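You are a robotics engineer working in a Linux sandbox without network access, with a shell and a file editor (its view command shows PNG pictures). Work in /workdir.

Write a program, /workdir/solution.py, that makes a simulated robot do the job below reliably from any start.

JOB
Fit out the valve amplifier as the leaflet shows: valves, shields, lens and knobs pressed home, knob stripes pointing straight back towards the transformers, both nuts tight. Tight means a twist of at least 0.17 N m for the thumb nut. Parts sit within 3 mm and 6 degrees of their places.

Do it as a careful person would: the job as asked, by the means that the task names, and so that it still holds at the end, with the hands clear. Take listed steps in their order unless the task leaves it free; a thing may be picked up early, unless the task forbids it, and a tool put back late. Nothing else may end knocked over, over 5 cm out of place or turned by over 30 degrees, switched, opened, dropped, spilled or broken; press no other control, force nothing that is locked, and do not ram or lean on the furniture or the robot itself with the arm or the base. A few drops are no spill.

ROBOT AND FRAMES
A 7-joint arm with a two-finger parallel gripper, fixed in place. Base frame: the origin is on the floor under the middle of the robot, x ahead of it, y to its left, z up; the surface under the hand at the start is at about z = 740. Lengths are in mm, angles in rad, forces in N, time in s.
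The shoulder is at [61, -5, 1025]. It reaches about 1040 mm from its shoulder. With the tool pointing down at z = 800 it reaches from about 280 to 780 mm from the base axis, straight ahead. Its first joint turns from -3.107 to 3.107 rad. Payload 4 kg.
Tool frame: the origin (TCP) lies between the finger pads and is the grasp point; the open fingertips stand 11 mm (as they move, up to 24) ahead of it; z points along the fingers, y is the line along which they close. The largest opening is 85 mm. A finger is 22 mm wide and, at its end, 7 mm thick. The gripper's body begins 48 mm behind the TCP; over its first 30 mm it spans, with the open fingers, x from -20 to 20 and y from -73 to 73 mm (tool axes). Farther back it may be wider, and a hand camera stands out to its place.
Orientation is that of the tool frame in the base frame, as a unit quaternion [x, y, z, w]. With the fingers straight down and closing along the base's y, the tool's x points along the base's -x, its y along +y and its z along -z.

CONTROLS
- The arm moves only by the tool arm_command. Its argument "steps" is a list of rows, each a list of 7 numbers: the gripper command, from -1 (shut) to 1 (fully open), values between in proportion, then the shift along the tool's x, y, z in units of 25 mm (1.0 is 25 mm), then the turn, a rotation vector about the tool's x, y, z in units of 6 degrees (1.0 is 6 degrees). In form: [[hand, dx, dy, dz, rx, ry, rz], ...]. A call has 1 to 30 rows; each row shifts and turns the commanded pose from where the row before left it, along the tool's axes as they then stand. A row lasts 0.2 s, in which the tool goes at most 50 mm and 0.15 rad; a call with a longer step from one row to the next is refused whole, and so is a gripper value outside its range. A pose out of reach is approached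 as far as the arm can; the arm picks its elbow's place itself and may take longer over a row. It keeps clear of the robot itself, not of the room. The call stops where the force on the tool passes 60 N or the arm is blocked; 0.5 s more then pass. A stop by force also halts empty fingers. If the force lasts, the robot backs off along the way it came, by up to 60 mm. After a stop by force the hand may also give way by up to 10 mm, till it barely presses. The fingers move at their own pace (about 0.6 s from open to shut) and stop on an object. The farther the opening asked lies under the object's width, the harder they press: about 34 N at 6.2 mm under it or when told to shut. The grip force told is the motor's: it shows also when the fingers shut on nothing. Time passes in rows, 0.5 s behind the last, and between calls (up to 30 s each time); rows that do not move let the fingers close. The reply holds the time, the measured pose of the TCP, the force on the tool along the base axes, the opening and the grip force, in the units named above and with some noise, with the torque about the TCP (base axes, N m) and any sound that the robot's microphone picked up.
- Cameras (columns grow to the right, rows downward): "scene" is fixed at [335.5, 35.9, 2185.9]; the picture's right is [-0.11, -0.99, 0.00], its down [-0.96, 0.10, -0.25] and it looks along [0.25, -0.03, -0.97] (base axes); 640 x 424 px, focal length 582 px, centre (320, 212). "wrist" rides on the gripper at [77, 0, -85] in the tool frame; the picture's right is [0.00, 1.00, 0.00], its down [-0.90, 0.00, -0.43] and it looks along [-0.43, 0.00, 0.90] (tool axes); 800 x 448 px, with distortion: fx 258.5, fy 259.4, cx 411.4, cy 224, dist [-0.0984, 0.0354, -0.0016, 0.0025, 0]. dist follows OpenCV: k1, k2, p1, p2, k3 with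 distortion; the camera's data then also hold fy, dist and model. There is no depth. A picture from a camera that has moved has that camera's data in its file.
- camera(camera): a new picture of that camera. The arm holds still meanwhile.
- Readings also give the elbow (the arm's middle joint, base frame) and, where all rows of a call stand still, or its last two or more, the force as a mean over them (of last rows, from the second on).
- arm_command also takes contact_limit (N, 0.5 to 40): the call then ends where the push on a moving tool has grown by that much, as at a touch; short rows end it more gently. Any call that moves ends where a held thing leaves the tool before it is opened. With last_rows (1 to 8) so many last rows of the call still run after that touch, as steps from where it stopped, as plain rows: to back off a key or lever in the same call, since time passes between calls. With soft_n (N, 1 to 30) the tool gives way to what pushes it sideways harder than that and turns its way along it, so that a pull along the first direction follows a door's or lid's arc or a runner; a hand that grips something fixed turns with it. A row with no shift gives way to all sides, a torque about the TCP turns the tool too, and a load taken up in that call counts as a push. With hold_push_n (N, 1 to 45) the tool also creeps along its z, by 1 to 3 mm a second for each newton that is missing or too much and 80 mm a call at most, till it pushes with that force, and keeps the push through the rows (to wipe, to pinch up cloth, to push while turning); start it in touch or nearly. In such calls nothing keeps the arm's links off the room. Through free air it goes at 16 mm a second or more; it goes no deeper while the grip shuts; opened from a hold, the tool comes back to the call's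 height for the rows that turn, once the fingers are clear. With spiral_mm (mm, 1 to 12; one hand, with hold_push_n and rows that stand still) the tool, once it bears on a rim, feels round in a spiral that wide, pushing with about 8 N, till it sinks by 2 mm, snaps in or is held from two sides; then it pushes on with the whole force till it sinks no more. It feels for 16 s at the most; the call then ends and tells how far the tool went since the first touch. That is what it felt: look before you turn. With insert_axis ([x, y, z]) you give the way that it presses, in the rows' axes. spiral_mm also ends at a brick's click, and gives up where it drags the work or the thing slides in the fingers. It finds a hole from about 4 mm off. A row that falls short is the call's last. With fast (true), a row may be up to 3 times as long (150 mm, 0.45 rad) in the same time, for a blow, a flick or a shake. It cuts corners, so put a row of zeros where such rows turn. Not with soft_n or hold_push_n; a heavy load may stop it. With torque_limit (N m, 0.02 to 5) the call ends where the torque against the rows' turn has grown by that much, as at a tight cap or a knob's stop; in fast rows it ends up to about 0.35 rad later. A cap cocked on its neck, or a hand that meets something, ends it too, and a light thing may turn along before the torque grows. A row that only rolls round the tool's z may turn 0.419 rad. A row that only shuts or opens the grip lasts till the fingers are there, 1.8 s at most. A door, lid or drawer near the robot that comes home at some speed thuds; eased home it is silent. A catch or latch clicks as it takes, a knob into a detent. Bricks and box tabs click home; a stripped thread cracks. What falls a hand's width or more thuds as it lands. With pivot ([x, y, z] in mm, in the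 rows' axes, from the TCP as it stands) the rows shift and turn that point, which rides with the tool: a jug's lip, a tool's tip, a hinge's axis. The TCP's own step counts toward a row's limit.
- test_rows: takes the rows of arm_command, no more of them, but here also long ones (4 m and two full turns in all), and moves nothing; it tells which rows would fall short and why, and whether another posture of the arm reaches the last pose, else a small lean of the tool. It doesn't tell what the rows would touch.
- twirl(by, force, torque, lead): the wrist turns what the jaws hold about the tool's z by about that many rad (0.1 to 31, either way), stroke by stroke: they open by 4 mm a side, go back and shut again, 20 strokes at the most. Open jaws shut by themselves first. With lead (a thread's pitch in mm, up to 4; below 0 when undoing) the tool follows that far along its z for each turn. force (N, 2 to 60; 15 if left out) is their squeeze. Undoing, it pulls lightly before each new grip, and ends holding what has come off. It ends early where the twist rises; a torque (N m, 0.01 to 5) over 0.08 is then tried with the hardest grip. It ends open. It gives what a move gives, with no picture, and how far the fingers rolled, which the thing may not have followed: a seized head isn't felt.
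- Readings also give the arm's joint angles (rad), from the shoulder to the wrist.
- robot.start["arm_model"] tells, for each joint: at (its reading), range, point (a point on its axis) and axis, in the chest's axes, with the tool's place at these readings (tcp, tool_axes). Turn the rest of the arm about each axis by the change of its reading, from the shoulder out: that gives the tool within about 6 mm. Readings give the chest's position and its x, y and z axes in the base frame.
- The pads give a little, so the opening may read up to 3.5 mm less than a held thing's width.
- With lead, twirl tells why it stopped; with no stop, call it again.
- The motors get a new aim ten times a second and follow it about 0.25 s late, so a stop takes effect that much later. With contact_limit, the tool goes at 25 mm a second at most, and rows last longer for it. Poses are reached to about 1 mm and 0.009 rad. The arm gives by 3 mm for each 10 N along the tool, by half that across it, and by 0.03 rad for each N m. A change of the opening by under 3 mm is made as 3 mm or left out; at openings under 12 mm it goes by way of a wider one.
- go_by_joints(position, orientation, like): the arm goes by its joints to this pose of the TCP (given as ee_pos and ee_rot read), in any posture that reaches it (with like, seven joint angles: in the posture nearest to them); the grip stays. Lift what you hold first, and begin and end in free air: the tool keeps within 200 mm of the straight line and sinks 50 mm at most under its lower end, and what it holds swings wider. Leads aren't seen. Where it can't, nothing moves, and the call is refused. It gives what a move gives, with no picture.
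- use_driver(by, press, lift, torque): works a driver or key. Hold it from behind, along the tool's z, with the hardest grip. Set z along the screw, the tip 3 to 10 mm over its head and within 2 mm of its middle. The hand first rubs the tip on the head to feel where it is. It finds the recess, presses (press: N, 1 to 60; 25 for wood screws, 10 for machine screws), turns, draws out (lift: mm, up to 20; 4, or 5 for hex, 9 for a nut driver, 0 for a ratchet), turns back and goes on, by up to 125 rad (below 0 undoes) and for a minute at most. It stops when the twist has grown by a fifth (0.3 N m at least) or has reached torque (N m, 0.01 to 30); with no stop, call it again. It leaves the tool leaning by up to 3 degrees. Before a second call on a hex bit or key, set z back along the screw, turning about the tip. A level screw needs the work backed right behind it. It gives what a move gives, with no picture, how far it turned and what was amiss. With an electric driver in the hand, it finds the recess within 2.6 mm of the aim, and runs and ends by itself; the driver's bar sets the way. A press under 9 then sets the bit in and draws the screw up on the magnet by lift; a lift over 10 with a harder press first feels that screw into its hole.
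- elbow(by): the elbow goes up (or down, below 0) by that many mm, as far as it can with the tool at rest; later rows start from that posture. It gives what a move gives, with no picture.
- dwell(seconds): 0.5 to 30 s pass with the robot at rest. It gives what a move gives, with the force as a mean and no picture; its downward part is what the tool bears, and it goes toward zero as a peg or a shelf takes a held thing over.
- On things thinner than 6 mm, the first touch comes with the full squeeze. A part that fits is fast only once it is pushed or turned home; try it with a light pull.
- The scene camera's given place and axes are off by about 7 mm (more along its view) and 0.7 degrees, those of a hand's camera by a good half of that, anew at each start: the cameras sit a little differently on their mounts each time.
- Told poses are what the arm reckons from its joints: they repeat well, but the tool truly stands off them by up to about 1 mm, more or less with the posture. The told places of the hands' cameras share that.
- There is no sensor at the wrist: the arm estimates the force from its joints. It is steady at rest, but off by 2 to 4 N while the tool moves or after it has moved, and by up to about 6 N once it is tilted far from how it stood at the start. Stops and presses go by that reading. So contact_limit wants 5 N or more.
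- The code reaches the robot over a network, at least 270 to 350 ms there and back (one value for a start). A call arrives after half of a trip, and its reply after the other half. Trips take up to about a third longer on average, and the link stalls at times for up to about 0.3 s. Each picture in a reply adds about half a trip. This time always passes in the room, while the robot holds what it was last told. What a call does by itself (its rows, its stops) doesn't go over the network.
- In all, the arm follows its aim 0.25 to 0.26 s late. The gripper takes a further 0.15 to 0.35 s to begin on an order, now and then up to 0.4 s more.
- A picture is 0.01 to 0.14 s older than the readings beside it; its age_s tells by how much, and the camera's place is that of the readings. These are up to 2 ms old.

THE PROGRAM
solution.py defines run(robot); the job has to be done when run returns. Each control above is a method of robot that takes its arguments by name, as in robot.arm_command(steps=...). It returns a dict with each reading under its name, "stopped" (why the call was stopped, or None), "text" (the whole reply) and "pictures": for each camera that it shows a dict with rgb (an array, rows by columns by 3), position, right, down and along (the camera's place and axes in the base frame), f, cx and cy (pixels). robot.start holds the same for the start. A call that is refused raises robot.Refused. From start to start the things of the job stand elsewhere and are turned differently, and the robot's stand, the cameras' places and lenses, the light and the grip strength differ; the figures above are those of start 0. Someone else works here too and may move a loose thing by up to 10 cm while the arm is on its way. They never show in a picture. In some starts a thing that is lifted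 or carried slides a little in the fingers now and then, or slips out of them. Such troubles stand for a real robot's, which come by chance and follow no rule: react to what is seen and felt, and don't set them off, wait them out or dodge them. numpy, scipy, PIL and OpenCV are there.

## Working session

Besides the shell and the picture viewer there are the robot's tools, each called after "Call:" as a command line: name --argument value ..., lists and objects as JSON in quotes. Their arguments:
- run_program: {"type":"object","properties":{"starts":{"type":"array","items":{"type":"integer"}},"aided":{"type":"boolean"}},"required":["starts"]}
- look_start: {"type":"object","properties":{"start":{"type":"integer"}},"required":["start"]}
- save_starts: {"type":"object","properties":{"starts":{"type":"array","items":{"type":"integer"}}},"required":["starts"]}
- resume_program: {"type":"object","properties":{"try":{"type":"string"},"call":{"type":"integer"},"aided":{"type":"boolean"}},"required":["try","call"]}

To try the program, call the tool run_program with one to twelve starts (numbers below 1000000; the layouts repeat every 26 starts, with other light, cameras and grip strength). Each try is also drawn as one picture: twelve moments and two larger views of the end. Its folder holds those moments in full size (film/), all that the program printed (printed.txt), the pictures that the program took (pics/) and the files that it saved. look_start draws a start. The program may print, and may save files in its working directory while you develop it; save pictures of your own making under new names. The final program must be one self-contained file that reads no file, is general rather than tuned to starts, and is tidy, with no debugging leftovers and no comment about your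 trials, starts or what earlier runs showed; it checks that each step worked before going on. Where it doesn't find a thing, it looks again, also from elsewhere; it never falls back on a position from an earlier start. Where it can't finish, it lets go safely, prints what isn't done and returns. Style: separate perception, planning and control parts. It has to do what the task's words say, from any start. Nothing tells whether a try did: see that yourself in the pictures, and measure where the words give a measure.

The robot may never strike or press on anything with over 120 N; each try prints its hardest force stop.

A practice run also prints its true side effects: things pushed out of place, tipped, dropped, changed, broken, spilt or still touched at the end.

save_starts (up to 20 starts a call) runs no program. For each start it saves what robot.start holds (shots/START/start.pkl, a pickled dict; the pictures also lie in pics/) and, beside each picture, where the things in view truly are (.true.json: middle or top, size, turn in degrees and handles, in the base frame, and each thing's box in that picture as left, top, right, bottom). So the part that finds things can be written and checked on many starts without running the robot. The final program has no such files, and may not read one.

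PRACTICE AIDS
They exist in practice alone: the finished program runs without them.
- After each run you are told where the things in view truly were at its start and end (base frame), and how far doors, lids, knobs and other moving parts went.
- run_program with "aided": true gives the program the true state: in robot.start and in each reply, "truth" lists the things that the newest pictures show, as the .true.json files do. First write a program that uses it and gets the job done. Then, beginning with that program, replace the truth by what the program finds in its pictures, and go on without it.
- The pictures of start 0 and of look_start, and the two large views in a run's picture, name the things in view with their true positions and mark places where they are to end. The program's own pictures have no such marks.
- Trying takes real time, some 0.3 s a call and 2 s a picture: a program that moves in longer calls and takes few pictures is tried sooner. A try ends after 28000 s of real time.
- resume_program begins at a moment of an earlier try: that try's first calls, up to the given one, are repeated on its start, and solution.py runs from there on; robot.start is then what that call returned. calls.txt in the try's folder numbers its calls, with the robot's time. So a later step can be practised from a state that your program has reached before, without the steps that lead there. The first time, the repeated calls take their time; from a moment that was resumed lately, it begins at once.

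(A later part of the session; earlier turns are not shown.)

```bash
cd /workdir && cat src/b1_view.py src/b2_parts.py
```

```text
# ======================================================================================
# Perception
# ======================================================================================


class Lens:
    """A camera's place and optics. The correction of its mounting is a shift and a turn in its own axes."""

    def __init__(self, picture, correction):
        told = Pose(axes_from(picture["along"], np.array(picture["right"])), picture["position"])
        self.error = Pose(Rotation.from_rotvec(correction[3:]).as_matrix(), correction[:3])
        self.pose = told @ self.error
        self.focal = np.array([picture["f"], picture.get("fy", picture["f"])])
        self.centre = np.array([picture["cx"], picture["cy"]]) - 0.5
        self.distortion = np.array(picture.get("dist", np.zeros(5)), float)

    def project(self, points):
        """Pixels of points in the base frame; those behind the camera land far outside the picture."""
        return self.project_local((np.asarray(points, float) - self.pose.p) @ self.pose.R)

    def project_local(self, local):
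        depth = np.maximum(local[..., 2], 1e-3)
        x, y = np.clip(local[..., 0] / depth, -4, 4), np.clip(local[..., 1] / depth, -4, 4)
        k1, k2, p1, p2 = self.distortion[:4]
        r2 = x * x + y * y
        radial = 1 + r2 * (k1 + k2 * r2)
        bent = np.stack([x * radial + 2 * p1 * x * y + p2 * (r2 + 2 * x * x),
                         y * radial + 2 * p2 * x * y + p1 * (r2 + 2 * y * y)], -1)
        return bent * self.focal + self.centre


def sample(image, pixels, outside=0.0):
    """Image values at an array of (column, row) positions with two leading dimensions."""
    pixels = np.asarray(pixels, np.float32)
    return cv2.remap(image, pixels[..., 0], pixels[..., 1], cv2.INTER_LINEAR, borderValue=(outside,) * 3)


def plane_grid(frame, half_x, half_y, step):
    """Points on a frame's xy plane: rows run along its y, columns along its x."""
    x, y = (np.arange(-round(half / step), round(half / step) + 1) * step for half in (half_x, half_y))
    return frame.p + x[None, :, None] * frame.R[:, 0] + y[:, None, None] * frame.R[:, 1]


def fill_hull(mask, pixels, value):
    cv2.fillConvexPoly(mask, cv2.convexHull(np.clip(pixels, -3000, 3000).round().astype(np.int32)), value)


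COLOURS = ["wood", "black", "glass", "dome", "pins", "steel", "hollow", "orange", "red", "brass"]


def ramp(value, zero, one):
    return np.clip((value - zero) / (one - zero), 0, 1)


def colour_fits(light, redness, yellowness):
    """How well tones fit each of COLOURS, from 0 to 1. Wood is at zero in all three."""
    grey = ramp(yellowness, -0.05, -0.17) * ramp(redness, 0.15, 0.05)
    dull = ramp(yellowness, 0.45, 0.3) * ramp(redness, 0.3, 0.2)
    dark = ramp(light, -0.4, -0.8) * dull
    dim = ramp(light, -0.15, -0.4) * dull
    wood = ramp(np.abs(yellowness), 0.18, 0.1) * ramp(np.abs(redness), 0.13, 0.07) * ramp(light, -0.75, -0.4)
    return [wood,
            np.maximum(dark, 0.5 * grey),
            np.maximum(grey * ramp(light, 0.3, -0.3).clip(0.5), 0.6 * dim) * ramp(light, -1.2, -0.85),
            ramp(light, -0.3, -0.65) * dull,
            np.maximum(grey, 0.5 * dim),
            np.maximum(grey, 0.4 * dim) * ramp(light, -0.7, -0.45),
            np.maximum(dark, 0.5 * np.maximum(grey, dim)),
            ramp(redness, 0.12, 0.3) * ramp(redness, 0.85, 0.65) * ramp(yellowness, -0.2, 0),
            ramp(redness, 0.3, 0.7),
            ramp(yellowness, 0.15, 0.45) * ramp(redness, 0.38, 0.24)]


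class View:
    """A picture of the hand camera, with the parts of it that the hand does not hide."""

    def __init__(self, picture, opening, correction):
        self.picture, self.opening = picture, opening
        self.rgb = picture["rgb"].astype(np.float32)
        self.correct(correction)

    def correct(self, correction):
        self.lens = Lens(self.picture, correction)
        to_camera = (CAMERA_ON_HAND @ self.lens.error).inverse()
        fingers = [loft_points(piece, 20) * side for piece in finger_pieces(self.opening)
                   for side in ([1, 1, 1], [1, -1, 1])]
        hidden = np.zeros(self.rgb.shape[:2], np.uint8)
        for points in fingers + [loft_points(piece, 20) for piece in HAND_PIECES]:
            fill_hull(hidden, self.lens.project_local(to_camera(points)), 1)
        margin = 9 if np.any(correction) else 35
        self.clear = 1 - cv2.dilate(hidden, np.ones((margin, margin), np.uint8)).astype(np.float32)

    def tones(self):
        """Per pixel: brightness, red over green and green over blue, as logarithms, each against the wood nearby."""
        red, green, blue = cv2.split(np.log(cv2.GaussianBlur(self.rgb, (0, 0), 0.5) + 8))
        tones = cv2.merge([(red + 2 * green + blue) / 4, red - green, green - blue])
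        coarse = tones[2::4, 2::4]
        wood = (self.clear[2::4, 2::4] > 0) & np.all((coarse > [3.8, 0.13, 0.28]) & (coarse < [6, 0.45, 0.7]), axis=2)
        typical = np.median(coarse[wood], axis=0) if wood.sum() > 200 else np.array([4.7, 0.26, 0.46])
        weight = (wood & np.all(np.abs(coarse - typical) < [1, 0.07, 0.14], axis=2)).astype(np.float32)
        nearby = ((cv2.GaussianBlur(coarse * weight[..., None], (0, 0), 10) + 0.01 * typical)
                  / (cv2.GaussianBlur(weight, (0, 0), 10) + 0.01)[..., None])
        return tones - cv2.resize(nearby.astype(np.float32), tones.shape[1::-1])

    def colours(self):
        """One layer for each of COLOURS, stacked row-wise: how well each pixel fits it, from 0 to 255."""
        return (np.vstack(colour_fits(*cv2.split(self.tones))) * 255).astype(np.uint8)

    def colour_at(self, points, layers):
        """How well the points fit the given layers of COLOURS, from 0 to 1."""
        pixels = self.lens.project(points)
        rows = len(self.rgb)
        pixels[..., 1] = np.clip(pixels[..., 1], 0, rows - 1) + rows * layers
        return sample(self.colours, pixels) / np.float32(255)

    def cover(self, mask, points, value):
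        """Paints the outline of a convex thing, given by points on it, into a mask of the picture."""
        ahead = unit(points - self.lens.pose.p) @ self.lens.pose.axis > 0.35
        if np.count_nonzero(ahead) > 2:
            fill_hull(mask, self.lens.project(points[ahead]), value)

    def flatten(self, image, points):
        """An image's values at a grid of points, and where these are in clear view."""
        pixels = self.lens.project(points)
        return sample(image, pixels), sample(self.clear, pixels) > 0.99


# ---- The amplifier and the camera's mounting ----


def deck_print(x, y):
    """The brightness of the amplifier's deck at these points, seen from above, and where it counts."""
    def within(places, radius):
        return np.min([np.hypot(x - a, y - b) for a, b in places], axis=0) < radius

    shade = np.where(np.abs(y) < 111, np.where(np.abs(x) < 148, 1.0, np.where(np.abs(x) < 162, 0.15, 0.5)), 0.5)
    shade[within(RINGS, 21) & ~within(RINGS, 16.8)] = 0.1
    shade[within(COLLARS, 12) | within(DIALS + [LAMP], 4)] = 0.5
    for a, b in TRANSFORMERS:
        shade[(np.abs(x - a) < 39) & (np.abs(y - b) < 25)] = 0.1
    return shade, (np.abs(x) < 170) & (np.abs(y + 10) < 115)


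def best_match(image, template, mask=None):
    """The best correlation, and its (x, y) offset from the image's middle in pixels."""
    scores = np.nan_to_num(cv2.matchTemplate(image, template, cv2.TM_CCOEFF_NORMED, mask=mask), posinf=0, neginf=0)
    _, score, _, (u, v) = cv2.minMaxLoc(scores)
    if not (0 < u < scores.shape[1] - 1 and 0 < v < scores.shape[0] - 1):
        return 0.0, np.zeros(2)
    peak = [at + 0.5 * (before - after) / min(before + after - 2 * score, -1e-9)
            for at, (before, _, after) in ((u, scores[v, u - 1:u + 2]), (v, scores[v - 1:v + 2, u]))]
    return score, np.array(peak) - (np.array(scores.shape[::-1]) - 1) / 2


def slide_and_turn(image, frame, step, drawing, half, yaws):
    """Matches a drawing, which gives a shade and a mask for points, to an image taken over a frame's plane.

    Gives the best correlation and the drawing's pose there.
    """
    best = 0.0, frame
    for yaw in yaws:
        x, y, _ = plane_grid(Pose(turn(Z, -yaw), np.zeros(3)), half, half, step).transpose(2, 0, 1)
        shade, mask = (layer.astype(np.float32) for layer in drawing(x, y))
        score, offset = best_match(image.astype(np.float32), cv2.GaussianBlur(shade, (0, 0), 0.8), mask)
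        if score > best[0]:
            best = score, frame @ Pose(turn(Z, yaw), np.append(offset * step, 0))
    return best


def degrees_range(half, step):
    return np.radians(np.arange(-half, half + step / 2, step))


def match_deck(view, guess, span, step, yaws):
    """Looks for the deck's print round a guess; gives the best score and pose."""
    blue, clear = view.flatten(np.sqrt(view.rgb[..., 2]), plane_grid(guess, span + 200, span + 200, step))
    if clear.sum() * step ** 2 < 4e4:
        return 0.0, guess
    return slide_and_turn(np.where(clear, blue, np.median(blue[clear])), guess, step, deck_print, 200, yaws)


def find_amplifier(view):
    """The amplifier's rough pose in a picture, or None."""
    ahead = Pose(np.eye(3), np.append(view.lens.pose.p[:2] * 1.3, TABLE_Z + DECK_HEIGHT))
    _, rough = match_deck(view, ahead, 600, 5.0, degrees_range(177, 6))
    score, pose = match_deck(view, rough, 20, 2.0, degrees_range(6, 1))
    return pose if score > 0.58 else None


def mark_template(dial, step):
    """A printed dial or socket ring as a template and its mask."""
    x, y, _ = plane_grid(Pose(np.eye(3), np.zeros(3)), 24, 24, step).transpose(2, 0, 1)
    r = np.hypot(x, y)
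    ink, mask = (r > 16.8) & (r < 21), (r > 12.5) & (r < 24)
    if dial:
        ink = np.any([np.hypot(x - 14.5 * math.sin(a), y - 14.5 * math.cos(a)) < (0.8 if a else 1.5)
                      for a in degrees_range(120, 30)], axis=0)
        mask = (r > 11.8) & (r < 18) & (y > -13)
    return cv2.GaussianBlur(1 - ink.astype(np.float32), (0, 0), 0.5 / step), mask.astype(np.float32)


def find_marks(view, amp, span):
    """The dials and rings seen near their expected places, as (point on the deck, pixel) pairs.

    A wide search allows for a wrong scale, and takes only the rings.
    """
    step, found = 0.4, []
    searches = [(RINGS, False, 2, 0.4)] if span > 8 else [(DIALS, True, 1, 0.5), (RINGS, False, 2, 0.75)]
    for places, dial, channel, least in searches:
        template, mask = mark_template(dial, step)
        for x, y in places:
            frame = amp @ Pose(np.eye(3), [x, y, 0])
            patch, clear = view.flatten(view.rgb[..., channel], plane_grid(frame, 24 + span, 24 + span, step))
            if clear.mean() > 0.9:
                score, offset = best_match(patch, template, mask)
                if score > least:
                    found.append((np.array([x, y, 0.0]), view.lens.project(frame(np.append(offset * step, 0)))))
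    return found


def adjust(views, sightings, amp, correction, with_camera):
    """Fits the amplifier's pose, and the camera's correction if asked, to the marks seen in each view.

    The arm's told poses are slightly off in each posture, so each view may also shift a little.
    """
    seen = [(view, *map(np.array, zip(*marks))) for view, marks in zip(views, sightings) if marks]
    spread = np.array([6, 6, 12, 0.015, 0.015, 0.015])

    def unpack(v):
        return amp.turned(Z * v[3], amp.p).shifted(v[:3]), v[4:10] * spread if with_camera else correction

    def residuals(v):
        pose, mounting = unpack(v)
        errors = [(Lens(view.picture, mounting).project(pose(points) + shift) - pixels).ravel() / 0.3
                  for (view, points, pixels), shift in zip(seen, v[10:].reshape(-1, 3))]
        return np.concatenate(errors + [v[4:10], v[10:] / 0.4, [(pose.p[2] - TABLE_Z - DECK_HEIGHT) / 0.7]])

    start = np.concatenate([np.zeros(4), correction / spread, np.zeros(3 * len(seen))])
    return unpack(least_squares(residuals, start, loss="soft_l1", f_scale=2, x_scale="jac").x)


def calibrate(views, amp):
    """The amplifier's exact pose and the camera's correction, or None if too few marks are seen."""
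    correction = np.zeros(6)
    guesses = [match_deck(view, amp, 20, 2.0, degrees_range(3, 1))[1] for view in views]
    for span in (16.0, 5.0, 2.5, 2.0):
        sightings = [find_marks(view, guess, span) for view, guess in zip(views, guesses)]
        if sum(len(marks) >= 2 for marks in sightings) < 4:
            return None
        amp, correction = adjust(views, sightings, amp, correction, with_camera=True)
        guesses = [amp] * len(views)
        for view in views:
            view.correct(correction)
    return amp, correction


# ---- The loose parts ----

LIKELY = 0.45       # the least score at which a part counts as seen


def appearance(kind, pose, eye, spacing=1.5):
    """What a part shows to a camera at eye: points in its own frame, their layers of COLOURS and their shares.

    The points are those of its near side, and a band of bare wood round its outline.
    """
    points, normals, areas, colours = surface(kind, spacing)
    eye = pose.inverse()(eye)
    weights = areas * np.sum(normals * unit(eye - points), axis=1) * np.where(colours == "pins", 0.5, 1)
    front = weights > 0
    screen = axes_from(eye, unit([0.3, 0.9, 0.1]))
    depth = np.linalg.norm(eye)
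    flat = points @ screen
    corners = cv2.convexHull((flat[:, :2] * depth / (depth - flat[:, 2:])).astype(np.float32))[:, 0]
    corners = np.vstack([corners, corners[:1]])
    along = np.append(0, np.cumsum(np.linalg.norm(np.diff(corners, axis=0), axis=1)))
    stops = np.arange(0, along[-1], spacing)
    outline = np.column_stack([np.interp(stops, along, corners[:, i]) for i in range(2)])
    outward = unit(np.roll(outline, -1, 0) - np.roll(outline, 1, 0))[:, ::-1] * [1, -1]
    band = np.vstack([outline + outward * gap for gap in (1.2, 2.7, 4.2)]) @ screen[:, :2].T
    layers = [COLOURS.index(colour) for colour in colours[front]] + [0] * len(band)
    shares = np.zeros((len(layers), 2))
    shares[:-len(band), 0], shares[-len(band):, 1] = weights[front] / weights[front].sum(), 1 / len(band)
    return np.vstack([points[front], band]), np.array(layers), shares


def agreement(fits, shares):
    """One score from 0 to 1 out of the colour fits of a part's body and of the band round it."""
    body, band = (fits @ shares).T
    return body * (0.2 + 0.8 * band)


class Likeness:
    """Scores poses of a part near a given one, from 0 to 1, by how well they explain some views."""

    def __init__(self, kind, pose, views):
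        self.looks = []
        for view in views:
            points, layers, shares = appearance(kind, pose, view.lens.pose.p, 2.0 if kind.radius > 14 else 1.3)
            seen = sample(view.clear, view.lens.project(pose(points))[None])[0] > 0.99
            if shares[seen].sum(axis=0).min() > 0.4:
                self.looks.append((view, points[seen], layers[seen], shares[seen] / shares[seen].sum(axis=0)))

    def __call__(self, poses):
        scores = [agreement(view.colour_at(np.stack([pose(points) for pose in poses]), layers), shares)
                  for view, points, layers, shares in self.looks]
        return np.mean(scores, axis=0) if scores else np.zeros(len(poses))


def climb(score, pose, shifts, turns, steps):
    """Improves a pose by shifts along some directions and turns about some axes (given in rad per mm)."""
    moves = [(shift, np.zeros(3)) for shift in shifts] + [(np.zeros(3), axis) for axis in turns]
    moves = np.array(moves).reshape(-1, 6)
    for step in steps:
        trials = [pose.turned(move[3:], pose.p).shifted(move[:3]) for move in np.vstack([moves, -moves]) * step]
        here, *others = score([pose] + trials)
        ahead, behind = np.reshape(others, (2, -1))
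        amounts = np.clip(0.5 * (ahead - behind) / np.maximum(2 * here - ahead - behind, 1e-4), -1, 1)
        move = amounts * step @ moves
        pose = pose.turned(move[3:], pose.p).shifted(move[:3])
    return pose


def fit_part(kind, pose, views, free=False, rough=4.0):
    """The part that fits the views best near a pose: at rest on its support, or else free in space."""
    lever = GUARD_HALF_LENGTH / 2 if kind is GUARD else max(kind.top * 0.7, 15)
    along = unit(pose.axis * [1, 1, 0]) if kind.lying and not free else unit(pose.R[:, 0] * [1, 1, 0])
    shifts, turns = [along, np.cross(Z, along)], [Z / lever] if kind.lying or kind is GUARD else []
    if free:
        shifts, turns = list(pose.R.T), list(pose.R.T[:3 if kind is GUARD else 2] / lever)
    for steps in ((rough, rough, rough * 0.6, 2), (1.5, 1.0, 1.0)):
        likeness = Likeness(kind, pose, views)
        pose = climb(likeness, pose, shifts, turns, steps)
    return Part(kind, pose, likeness([pose])[0])


def best_views(point, views, count, clear_sight):
    """The views that show a point largest and most from above."""
    def quality(view):
        ray = view.lens.pose.p - point
        return unit(ray)[2] ** 2 / np.linalg.norm(ray)

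    rim = point + 25 * np.array([[X, -X, Y, -Y]])
    usable = (view for view in sorted(views, key=quality, reverse=True)
              if sample(view.clear, view.lens.project(rim)).min() > 0.99 and clear_sight(point, view.lens.pose.p))
    return list(itertools.islice(usable, count))


def mosaic(views, points, images, screens=()):
    """The views' images blended over a grid of points, each where it is seen most from above.

    Screens are point sets whose hulls may block the sight.
    """
    total, weights = 0.0, 1e-9
    for view in views:
        pixels, clear = view.lens.project(points), view.clear.copy()
        for screen in screens:
            view.cover(clear, screen, 0)
        ray = view.lens.pose.p - points
        distance = np.linalg.norm(ray, axis=-1)
        weight = (sample(clear, pixels) > 0.99) * (ray[..., 2] / distance) ** 16 * (300 / distance) ** 2
        weight = weight.astype(np.float32)
        total = total + weight * np.array([sample(image, pixels) for image in images(view)])
        weights = weights + weight
    return total / weights


def propose(views, kinds, centre, half, screens, level=TABLE_Z, step=2.5):
    """Rough resting poses that look like parts of these kinds in a square round a centre."""
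    grid = plane_grid(Pose(np.eye(3), [*centre[:2], level + 14]), half, half, step)
    layers = mosaic(views, grid, lambda view: np.split(view.colours, len(COLOURS)), screens) / 255
    solid = (cv2.blur(layers[1:].max(axis=0), (3, 3)) > 0.45).astype(np.uint8)
    solid &= 1 - cv2.morphologyEx(solid, cv2.MORPH_OPEN, np.ones((round(90 / step),) * 2, np.uint8))
    seeds = np.flatnonzero(solid)
    places = grid.reshape(-1, 3)[seeds]
    for kind in kinds:
        yaws = degrees_range(172.5, 15) if kind.lying else degrees_range(88.5, 3) if kind is GUARD else [0.0]
        scores = []
        for yaw in yaws:
            pose = resting_pose(kind, 0, 0, yaw)
            points, layer, shares = appearance(kind, pose, pose.p + 1e4 * Z, 7.0 if kind is GUARD else 4.0)
            x, y = np.round(pose(points)[:, :2] / step).astype(int).T
            offsets = (layer * len(grid) + y) * len(grid) + x
            scores.append(agreement(layers.take(seeds[:, None] + offsets, mode="clip"), shares))
        best, which = np.max(scores, axis=0), np.argmax(scores, axis=0)
        for _ in range(len(kind.places) + 4):
            if not len(best) or best.max() < 0.35:
                break
            i = best.argmax()
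            yield kind, resting_pose(kind, *places[i, :2], yaws[which[i]]).shifted((level - TABLE_Z) * Z)
            best[np.linalg.norm(places - places[i], axis=1) < (100 if kind is GUARD else 0.4 * kind.top + 10)] = 0


def end_over_end(pose):
    return pose.turned(Z * math.pi, pose.p)


def seam_side(part, views):
    """Above zero if a shield's seam lies near the end taken as the open one, below zero if near the other."""
    verdict = 0.0
    heights = np.arange(-21, 21.1, 0.5)
    for view in views:
        towards = axes_from(part.pose.axis, view.lens.pose.p - part.pose.p)
        arc = 14 * np.array([towards @ heading(a) for a in np.linspace(-0.8, 0.8, 15)])
        light, clear = view.flatten(view.tones[..., 0], part.pose.p + arc[:, None] + np.outer(heights, part.pose.axis))
        if clear.all():
            line = light.mean(axis=0)
            dip = (line[:-10] + line[10:]) / 2 - line[5:-5]
            verdict += dip[np.abs(heights[5:-5] + 15) < 2].max() - dip[np.abs(heights[5:-5] - 15) < 2].max()
    return verdict


def stripe_pose(knob, views):
    """A knob's pose with its x axis along the stripe on its top."""
    def stripe(x, y):
        return ramp(np.abs(y), 1.6, 1.0) * ramp(x, -0.3, 0.3), np.hypot(x, y) < 10

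    top = knob.shifted(knob.axis * KNOB.top)
    for yaws in (degrees_range(174, 12), degrees_range(10, 0.5)):
        blue = mosaic(views, plane_grid(top, 13, 13, 0.3), lambda view: [view.rgb[..., 2]])[0]
        top = Pose(slide_and_turn(blue, top, 0.3, stripe, 11, yaws)[1].R, top.p)
    return Pose(top.R, knob.p)


def examine(kind, pose, views, rough=4.0):
    """Fits a resting part, and settles which way round it lies."""
    part = fit_part(kind, pose, views, rough=rough)
    if kind in (SMALL, SHIELD):
        other = fit_part(kind, end_over_end(part.pose), views)
        seam = 0.15 * seam_side(part, views) if kind is SHIELD else 0
        if other.score > part.score + seam:
            part = other
    if kind is KNOB and views:
        part.pose = stripe_pose(part.pose, views)
    return part


def prop_up(part, room):
    """A lying part as it is, or tipped up where one of its ends rests on something."""
    points = surface(part.kind, 2.0)[0]
    sunk = room.at(part.pose(points)) - part.pose(points)[:, 2]
    if np.count_nonzero(sunk > 3) < 10:
        return part
    end = np.sign(points[sunk.argmax(), 2])
    pivot = part.pose([0, 0, -end * (part.kind.top - part.kind.radius / 2)])
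    for angle in np.arange(0, 0.5, 0.01):
        pose = part.pose.turned(unit(np.cross(part.pose.axis, Z)) * end * angle, pivot)
        if np.all(room.at(pose(points)) < pose(points)[:, 2] + 1.5):
            return Part(part.kind, pose, part.score)
    return part


def overlap(a, b):
    """True if one part's core runs through the other."""
    def core(part):
        if part.kind is GUARD:
            return part.pose(np.outer(np.linspace(-115, 115, 24), X))
        reach = max(part.kind.top - part.kind.radius, 0)
        return part.pose(np.outer(np.linspace(-reach, reach, 9), Z))

    apart = np.linalg.norm(core(a)[:, None] - core(b), axis=2).min()
    return apart < 0.7 * (a.kind.radius + b.kind.radius)
```

```bash
cd /workdir && cat src/b3_room.py src/c1_kin.py src/d_control.py
```

```text
# ---- What else stands on the table ----


def find_rack(views, centre):
    """The pose of the valve rack, found by its holes, or None."""
    def rack_print(x, y):
        holes = np.any([np.hypot(x - a, y - b) < r for a, b, r in RACK_HOLES], axis=0)
        board = (np.abs(x) < RACK_SIZE[0] / 2) & (np.abs(y) < RACK_SIZE[1] / 2)
        return np.where(holes, -1, 0.25 * board), (np.abs(x) < 108) & (np.abs(y) < 63)

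    def shade(view):
        light, redness, yellowness = cv2.split(view.tones)
        return [np.where((yellowness > -0.17) & (redness < 0.15), (light - yellowness).clip(-0.6, 0.2), 0)]

    pose = Pose(np.eye(3), [*centre[:2], TABLE_Z + RACK_SIZE[2]])
    for span, step, yaws in ((560, 4.0, degrees_range(178, 4)), (10, 1.0, degrees_range(4, 0.5))):
        image = mosaic(views, plane_grid(pose, span + 124, span + 124, step), shade)[0]
        score, pose = slide_and_turn(image + 0.01 * np.sin(np.indices(image.shape).sum(axis=0) * 2.0),
                                     pose, step, rack_print, 124, yaws)
    return pose if score > 0.45 else None


def carve(views, amp, points):
    """Where on a level grid space may be filled: no view looks through it at bare wood or at the amplifier."""
    empty = np.zeros(points.shape[:2], bool)
    chassis = amp(loft_points([(z, -164, 164, -114, 114) for z in (0, -DECK_HEIGHT)], 20))
    for view in views:
        bare = cv2.erode((view.colours[:len(view.rgb)] > 128).astype(np.uint8), np.ones((3, 3)))
        view.cover(bare, chassis, 1)
        values, clear = view.flatten(bare, points)
        empty |= clear & (values > 0)
    return ~empty


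def find_leaflet(views, amp):
    """The leaflet's pose, found as a wide thing behind the amplifier at the riser's height, or None."""
    def outline(x, y):
        return (y > 0) & (np.abs(x) < LEAFLET_SIZE[0] / 2), (np.abs(x) < 260) & (y > -40) & (y < 70)

    frame = Pose(turn(Z, bearing(amp.p) - math.pi / 2), [*amp.p[:2], RISER_Z + 6]) @ Pose(np.eye(3), 180 * Y)
    filled = carve(views, amp, plane_grid(frame, 560, 560, 5.0))
    score, pose = slide_and_turn(filled, frame, 5.0, outline, 280, degrees_range(50, 1))
    return pose.shifted(-6 * Z) if score > 0.6 else None


def disc(radius):
    return cv2.getStructuringElement(cv2.MORPH_ELLIPSE, (2 * round(radius) + 1,) * 2)


class HeightMap:
    """The height of the highest thing over each square millimetre round a centre."""

    HALF = 800

    def __init__(self, centre, heights=None):
        self.centre = centre
        self.heights = np.full((2 * self.HALF + 1,) * 2, TABLE_Z, np.float32) if heights is None else heights
        self.widened = {0: self.heights}

    def copy(self):
        return HeightMap(self.centre, self.heights.copy())

    def grid(self, z, step):
        return plane_grid(Pose(np.eye(3), [*self.centre[:2], z]), self.HALF, self.HALF, step)

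    def cells(self, points):
        return tuple(np.clip(points[..., i] - (self.centre[i] - self.HALF - 0.5), 0, 2 * self.HALF).astype(np.int32)
                     for i in (1, 0))

    def at(self, points, margin=0):
        """The greatest height within a margin round each point."""
        if margin not in self.widened:
            known = max(m for m in self.widened if m < margin)
            kernel = disc(margin - known) if margin < 20 else np.ones((2 * (margin - known) + 1,) * 2, np.uint8)
            self.widened[margin] = cv2.dilate(self.widened[known], kernel)
        return self.widened[margin][self.cells(points)]

    def footprint(self, points, margin=0):
        """The cells under the convex hull of some points, as a window of the map and a mask in it."""
        row, column = self.cells(points)
        top, left = max(row.min() - margin, 0), max(column.min() - margin, 0)
        window = self.heights[top:row.max() + margin + 1, left:column.max() + margin + 1]
        mask = np.zeros(window.shape, np.uint8)
        fill_hull(mask, np.column_stack([column - left, row - top]), 1)
        return window, cv2.dilate(mask, disc(margin)) > 0

    def erase(self, points, margin):
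        window, mask = self.footprint(points, margin)
        window[mask] = TABLE_Z

    def add_block(self, pose, x, y, half_x, half_y, height):
        corners = pose([(x + i * half_x, y + j * half_y, height) for i in (-1, 1) for j in (-1, 1)])
        window, mask = self.footprint(corners)
        window[mask] = np.maximum(window[mask], corners[0, 2])

    def add_part(self, part):
        points = part.pose(surface(part.kind, 0.7)[0])
        np.maximum.at(self.heights, self.cells(points), points[:, 2].astype(np.float32))

    def clear_sight(self, point, eye):
        """True if nothing taller than a lying part stands between a point and a camera."""
        ray = point + np.outer(np.linspace(0, 1, 60), eye - point)
        ray = ray[ray[:, 2] > point[2] + 38]
        return bool(np.all(self.at(ray) < ray[:, 2]))


@dataclass
class Bench:
    """What is known of the things on the table."""

    amp: Pose
    leaflet: Pose
    rack: Pose = None
    guard_rest: Pose = None
    strangers: HeightMap = None                      # things that are no part of the job
    loose: list = field(default_factory=list)
    fitted: dict = field(default_factory=dict)       # by (kind, place)

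    def seat(self, kind, place, yaw=0.0):
        return self.amp @ Pose(turn(Z, yaw), [*place, kind.seat])

    def on_table(self, points, margin=0):
        """True for points over the stretch of table that is worked on."""
        x, y, _ = np.moveaxis(self.leaflet.inverse()(points), -1, 0)
        return (np.abs(x) < 750 - margin) & (y > margin - BENCH_DEPTH) & (y < LEAFLET_SIZE[1] - margin)

    def screens(self):
        """The riser with the leaflet, and the amplifier, each as points on its outline."""
        width, depth, height = LEAFLET_SIZE
        return [self.leaflet(loft_points([(-20, -width / 2 - 14, width / 2 + 14, -10, depth),
                                          (height, -width / 2, width / 2, depth - 10, depth)], 30)),
                self.amp(loft_points([(z, -160, 160, -110, 110) for z in (0, -20)], 30))]

    def room(self, without=()):
        """A height map of all but the given parts."""
        room = self.strangers.copy() if self.strangers else HeightMap(self.amp.p)
        room.add_block(self.amp, 0, 0, 162, 112, 0)
        for places, half_x, half_y, height in DECK_BLOCKS:
            for x, y in places:
                room.add_block(self.amp, x, y, half_x, half_y, height)
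        width, depth, height = LEAFLET_SIZE
        room.add_block(self.leaflet, 0, depth / 2, width / 2 + 16, depth / 2 + 12, 2)
        for y in np.arange(0, depth + 8, 8):
            room.add_block(self.leaflet, 0, y, width / 2 + 4, 8, y * height / depth + 10)
        if self.rack:
            room.add_block(self.rack, 0, 0, RACK_SIZE[0] / 2, RACK_SIZE[1] / 2, 0)
        for x in (-70, 70) if self.guard_rest else ():
            room.add_block(self.guard_rest, x, 0, 8, 26, GUARD.foot)
        for part in [*self.loose, *self.fitted.values()]:
            if part not in without:
                room.add_part(part)
        return room


def map_strangers(views, bench, step=5.0):
    """A height map of whatever stands on the table and is none of the known things."""
    strangers = HeightMap(bench.amp.p)
    standing = bench.on_table(strangers.grid(TABLE_Z, step))
    heights = np.full(standing.shape, TABLE_Z, np.float32)
    for z in np.arange(TABLE_Z + 8, RISER_Z, 10):
        standing &= carve(views, bench.amp, strangers.grid(z, step))
        heights[standing] = z + 12
    strangers.heights[:] = cv2.resize(heights, strangers.heights.shape, interpolation=cv2.INTER_NEAREST)
    strangers.erase(bench.amp(loft_points([(0, -162, 162, -112, 112)] * 2)), 14)
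    for part in bench.loose:
        strangers.erase(part.pose(surface(part.kind, 4.0)[0]), 20)
    solid = cv2.morphologyEx(strangers.heights, cv2.MORPH_OPEN, np.ones((13, 13), np.uint8))
    return HeightMap(bench.amp.p, cv2.dilate(solid, disc(6)))


def leaning_in_rack(views, bench, room):
    """Rough poses of small valves that stand or lean in the rack's holes."""
    for x, y, _ in RACK_HOLES if bench.rack else ():
        hole = bench.rack([x, y, -4])
        near = best_views(hole, views, 3, room.clear_sight)
        poses = [Pose(R, hole + R[:, 2] * SMALL.top * 0.75)
                 for R in [np.eye(3)] + [turn(Z, yaw) @ turn(Y, 0.42) for yaw in degrees_range(165, 30)]]
        scores = [Likeness(SMALL, pose, near)([pose])[0] for pose in poses]
        if max(scores) > 0.35:
            yield poses[np.argmax(scores)]


def find_parts(views, bench, wanted, centre, half):
    """The likeliest loose parts in a square round a centre, besides the known ones; wanted lists their kinds."""
    room, rack, kinds, found = bench.room(), HeightMap(centre), list(dict.fromkeys(wanted)), []
    if bench.rack:
        rack.add_block(bench.rack, 0, 0, RACK_SIZE[0] / 2 - 3, RACK_SIZE[1] / 2 - 3, 0)

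    def near(pose):
        return best_views(pose.p, views, 4, room.clear_sight)

    for kind, pose in propose(views, kinds, centre, half, bench.screens()):
        if bench.on_table(pose.p) and room.at(pose.p) < TABLE_Z + DECK_HEIGHT - 5:
            part = examine(kind, pose, near(pose))
            found.append(prop_up(part, rack) if kind.lying else part)
    if SMALL in kinds:
        found += [fit_part(SMALL, pose, near(pose), free=True) for pose in leaning_in_rack(views, bench, room)]
    chosen, wanted = [], list(wanted)
    for part in sorted(found, key=lambda part: -part.score):
        if part.score > LIKELY and part.kind in wanted and not any(overlap(part, p) for p in chosen + bench.loose):
            chosen.append(part)
            wanted.remove(part.kind)
    return chosen

# ======================================================================================
# Planning
# ======================================================================================


def euler_zyz(R):
    """Both sets of (roll, bend, roll) angles of a stack of rotations."""
    first = np.arctan2(R[:, 1, 2], R[:, 0, 2])
    rest = turn(Z, -first) @ R
    bend = np.arctan2(rest[:, 0, 2], rest[:, 2, 2])
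    last = np.arctan2(rest[:, 1, 0], rest[:, 1, 1])
    return (np.column_stack([first, bend, last]),
            np.column_stack([wrap(first + math.pi), -bend, wrap(last + math.pi)]))


class Kinematics:
    """The arm's postures, from the model that the robot gives of itself."""

    SWIVELS = np.radians(np.arange(-50, 51, 5.0))

    def __init__(self, start):
        model = start["arm_model"]
        chest = Pose(np.array(start["chest axes"]).T, start["chest position"])
        self.at = np.array(model["at"])
        self.low, self.high = np.array(model["range"]).T
        self.points = chest(model["point"])
        self.axes = unit(np.array(model["axis"]) @ chest.R.T)
        tool_axes = np.array(model["tool_axes"]) @ chest.R.T
        self.tool = Pose(axes_from(tool_axes[2], tool_axes[0]), chest(model["tcp"]))
        (tcp,), (R,), (joints,), (axes,) = self.forward(np.zeros(7))
        self.shoulder = np.append(joints[0, :2], joints[1, 2])
        self.upper, self.fore, self.hand = np.diff([joints[1, 2], joints[3, 2], joints[5, 2], tcp[2]])
        self.root = axes_from(Z, np.cross(axes[1], Z))
        self.flange = self.root.T @ R
        self.reach = self.upper + self.fore - 6

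    def forward(self, q):
        """Tool positions, tool rotations, joint points and joint axes for a stack of postures."""
        q = np.atleast_2d(q)
        R, shift = np.tile(np.eye(3), (len(q), 1, 1)), np.zeros((len(q), 3))
        joints, axes = [], []
        for j in range(7):
            joints.append(R @ self.points[j] + shift)
            axes.append(R @ self.axes[j])
            R = R @ turn(self.axes[j], q[:, j] - self.at[j])
            shift = joints[-1] - R @ self.points[j]
        return R @ self.tool.p + shift, R @ self.tool.R, np.stack(joints, 1), np.stack(axes, 1)

    def stretch(self, p, z):
        """Distance from the shoulder to the wrist for tool positions p and tool axes z."""
        return np.linalg.norm(p - self.hand * z - self.shoulder, axis=-1)

    def postures(self, pose):
        """Postures that reach a pose, and how awkward each one is."""
        span = pose.p - self.hand * pose.axis - self.shoulder
        d = np.linalg.norm(span)
        if not 260 < d < self.reach:
            return np.zeros((0, 7)), np.zeros(0)
        up, side, along = axes_from(span, Z).T
        rise = math.acos((self.upper ** 2 + d ** 2 - self.fore ** 2) / (2 * self.upper * d))
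        lean = np.outer(np.cos(self.SWIVELS), up) + np.outer(np.sin(self.SWIVELS), side)
        upper = math.cos(rise) * along + math.sin(rise) * lean
        hinge = unit(np.cross(upper, span))
        bend = math.acos((d ** 2 - self.upper ** 2 - self.fore ** 2) / (2 * self.upper * self.fore))
        frames = np.stack([np.cross(hinge, upper), hinge, upper], -1)
        one, other = euler_zyz(self.root.T @ frames)
        shoulder = np.where(np.abs(one[:, 2:]) < np.abs(other[:, 2:]), one, other) * [1, 1, -1]
        wrists = euler_zyz((frames @ turn(Y, bend)).transpose(0, 2, 1) @ pose.R @ self.flange.T)
        q = np.vstack([np.column_stack([shoulder, np.full(len(upper), bend), wrist * [-1, 1, -1]])
                       for wrist in wrists])
        room = np.minimum(q - self.low, self.high - q)
        cost = (1.2 * np.tile(self.SWIVELS, 2) ** 2 + 0.3 * q[:, 2] ** 2 + 0.03 * q[:, 4] ** 2
                + 12 * np.sum(np.maximum(0.4 - room, 0) ** 2, axis=1)
                + 8 * np.maximum(0.45 - np.abs(q[:, 5]), 0) ** 2 + 30 * np.maximum(0.15 - q[:, 1], 0) ** 2)
        allowed = room.min(axis=1) > 0.1
        return q[allowed], cost[allowed]

    def posture(self, pose, near=None, keenness=1.0):
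        """The best posture for a pose and its cost, or (None, inf)."""
        q, cost = self.postures(pose)
        if not len(q):
            return None, math.inf
        if near is not None:
            cost = cost + keenness * (0.15 * np.abs(q - near).max(axis=1) + 0.02 * np.abs(q - near).sum(axis=1))
        best = cost.argmin()
        return q[best], cost[best]


# ======================================================================================
# Control
# ======================================================================================


class Arm:
    """Sends moves to the robot and keeps its latest readings."""

    def __init__(self, robot):
        self.robot = robot
        self.opening = FULL_OPENING
        self.note(robot.start)

    def note(self, reply):
        self.reply = reply
        self.pose = Pose(Rotation.from_quat(reply["ee_rot"]).as_matrix(), reply["ee_pos"])
        self.joints = np.array(reply["joint angles"])
        self.gap = reply["finger_gap"]
        return reply

    def row(self, shift=(0, 0, 0), rotation=(0, 0, 0)):
        return [self.opening / FULL_OPENING * 2 - 1, *(float(v) / 25 for v in shift),
                *(math.degrees(v) / 6 for v in rotation)]

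    def run_rows(self, rows, **options):
        for first in range(0, len(rows), 30):
            if self.note(self.robot.arm_command(steps=rows[first:first + 30], **options))["stopped"]:
                return False
        return True

    def line(self, goal, step=30.0, **options):
        """Moves straight to a pose; False if the move was stopped."""
        rotation = Rotation.from_matrix(self.pose.R.T @ goal.R).as_rotvec()
        shift = goal.p - self.pose.p
        count = max(1, math.ceil(max(np.linalg.norm(shift) / step, np.linalg.norm(rotation) / 0.12)))
        frames = self.pose.R @ Rotation.from_rotvec(np.outer(np.arange(count) / count, rotation)).as_matrix()
        return self.run_rows([self.row(R.T @ shift / count, rotation / count) for R in frames], **options)

    def swing(self, goal, posture):
        """Goes by the joints; False if the robot refuses or stops."""
        try:
            self.note(self.robot.go_by_joints(position=goal.p.tolist(), like=posture.tolist(),
                                              orientation=Rotation.from_matrix(goal.R).as_quat().tolist()))
        except self.robot.Refused:
            return False
        return not self.reply["stopped"]

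    def set_opening(self, opening):
        self.opening = float(np.clip(opening, 0, FULL_OPENING))
        self.run_rows([self.row()])

    def picture(self, camera="wrist"):
        return self.robot.camera(camera=camera)["pictures"][camera]
```

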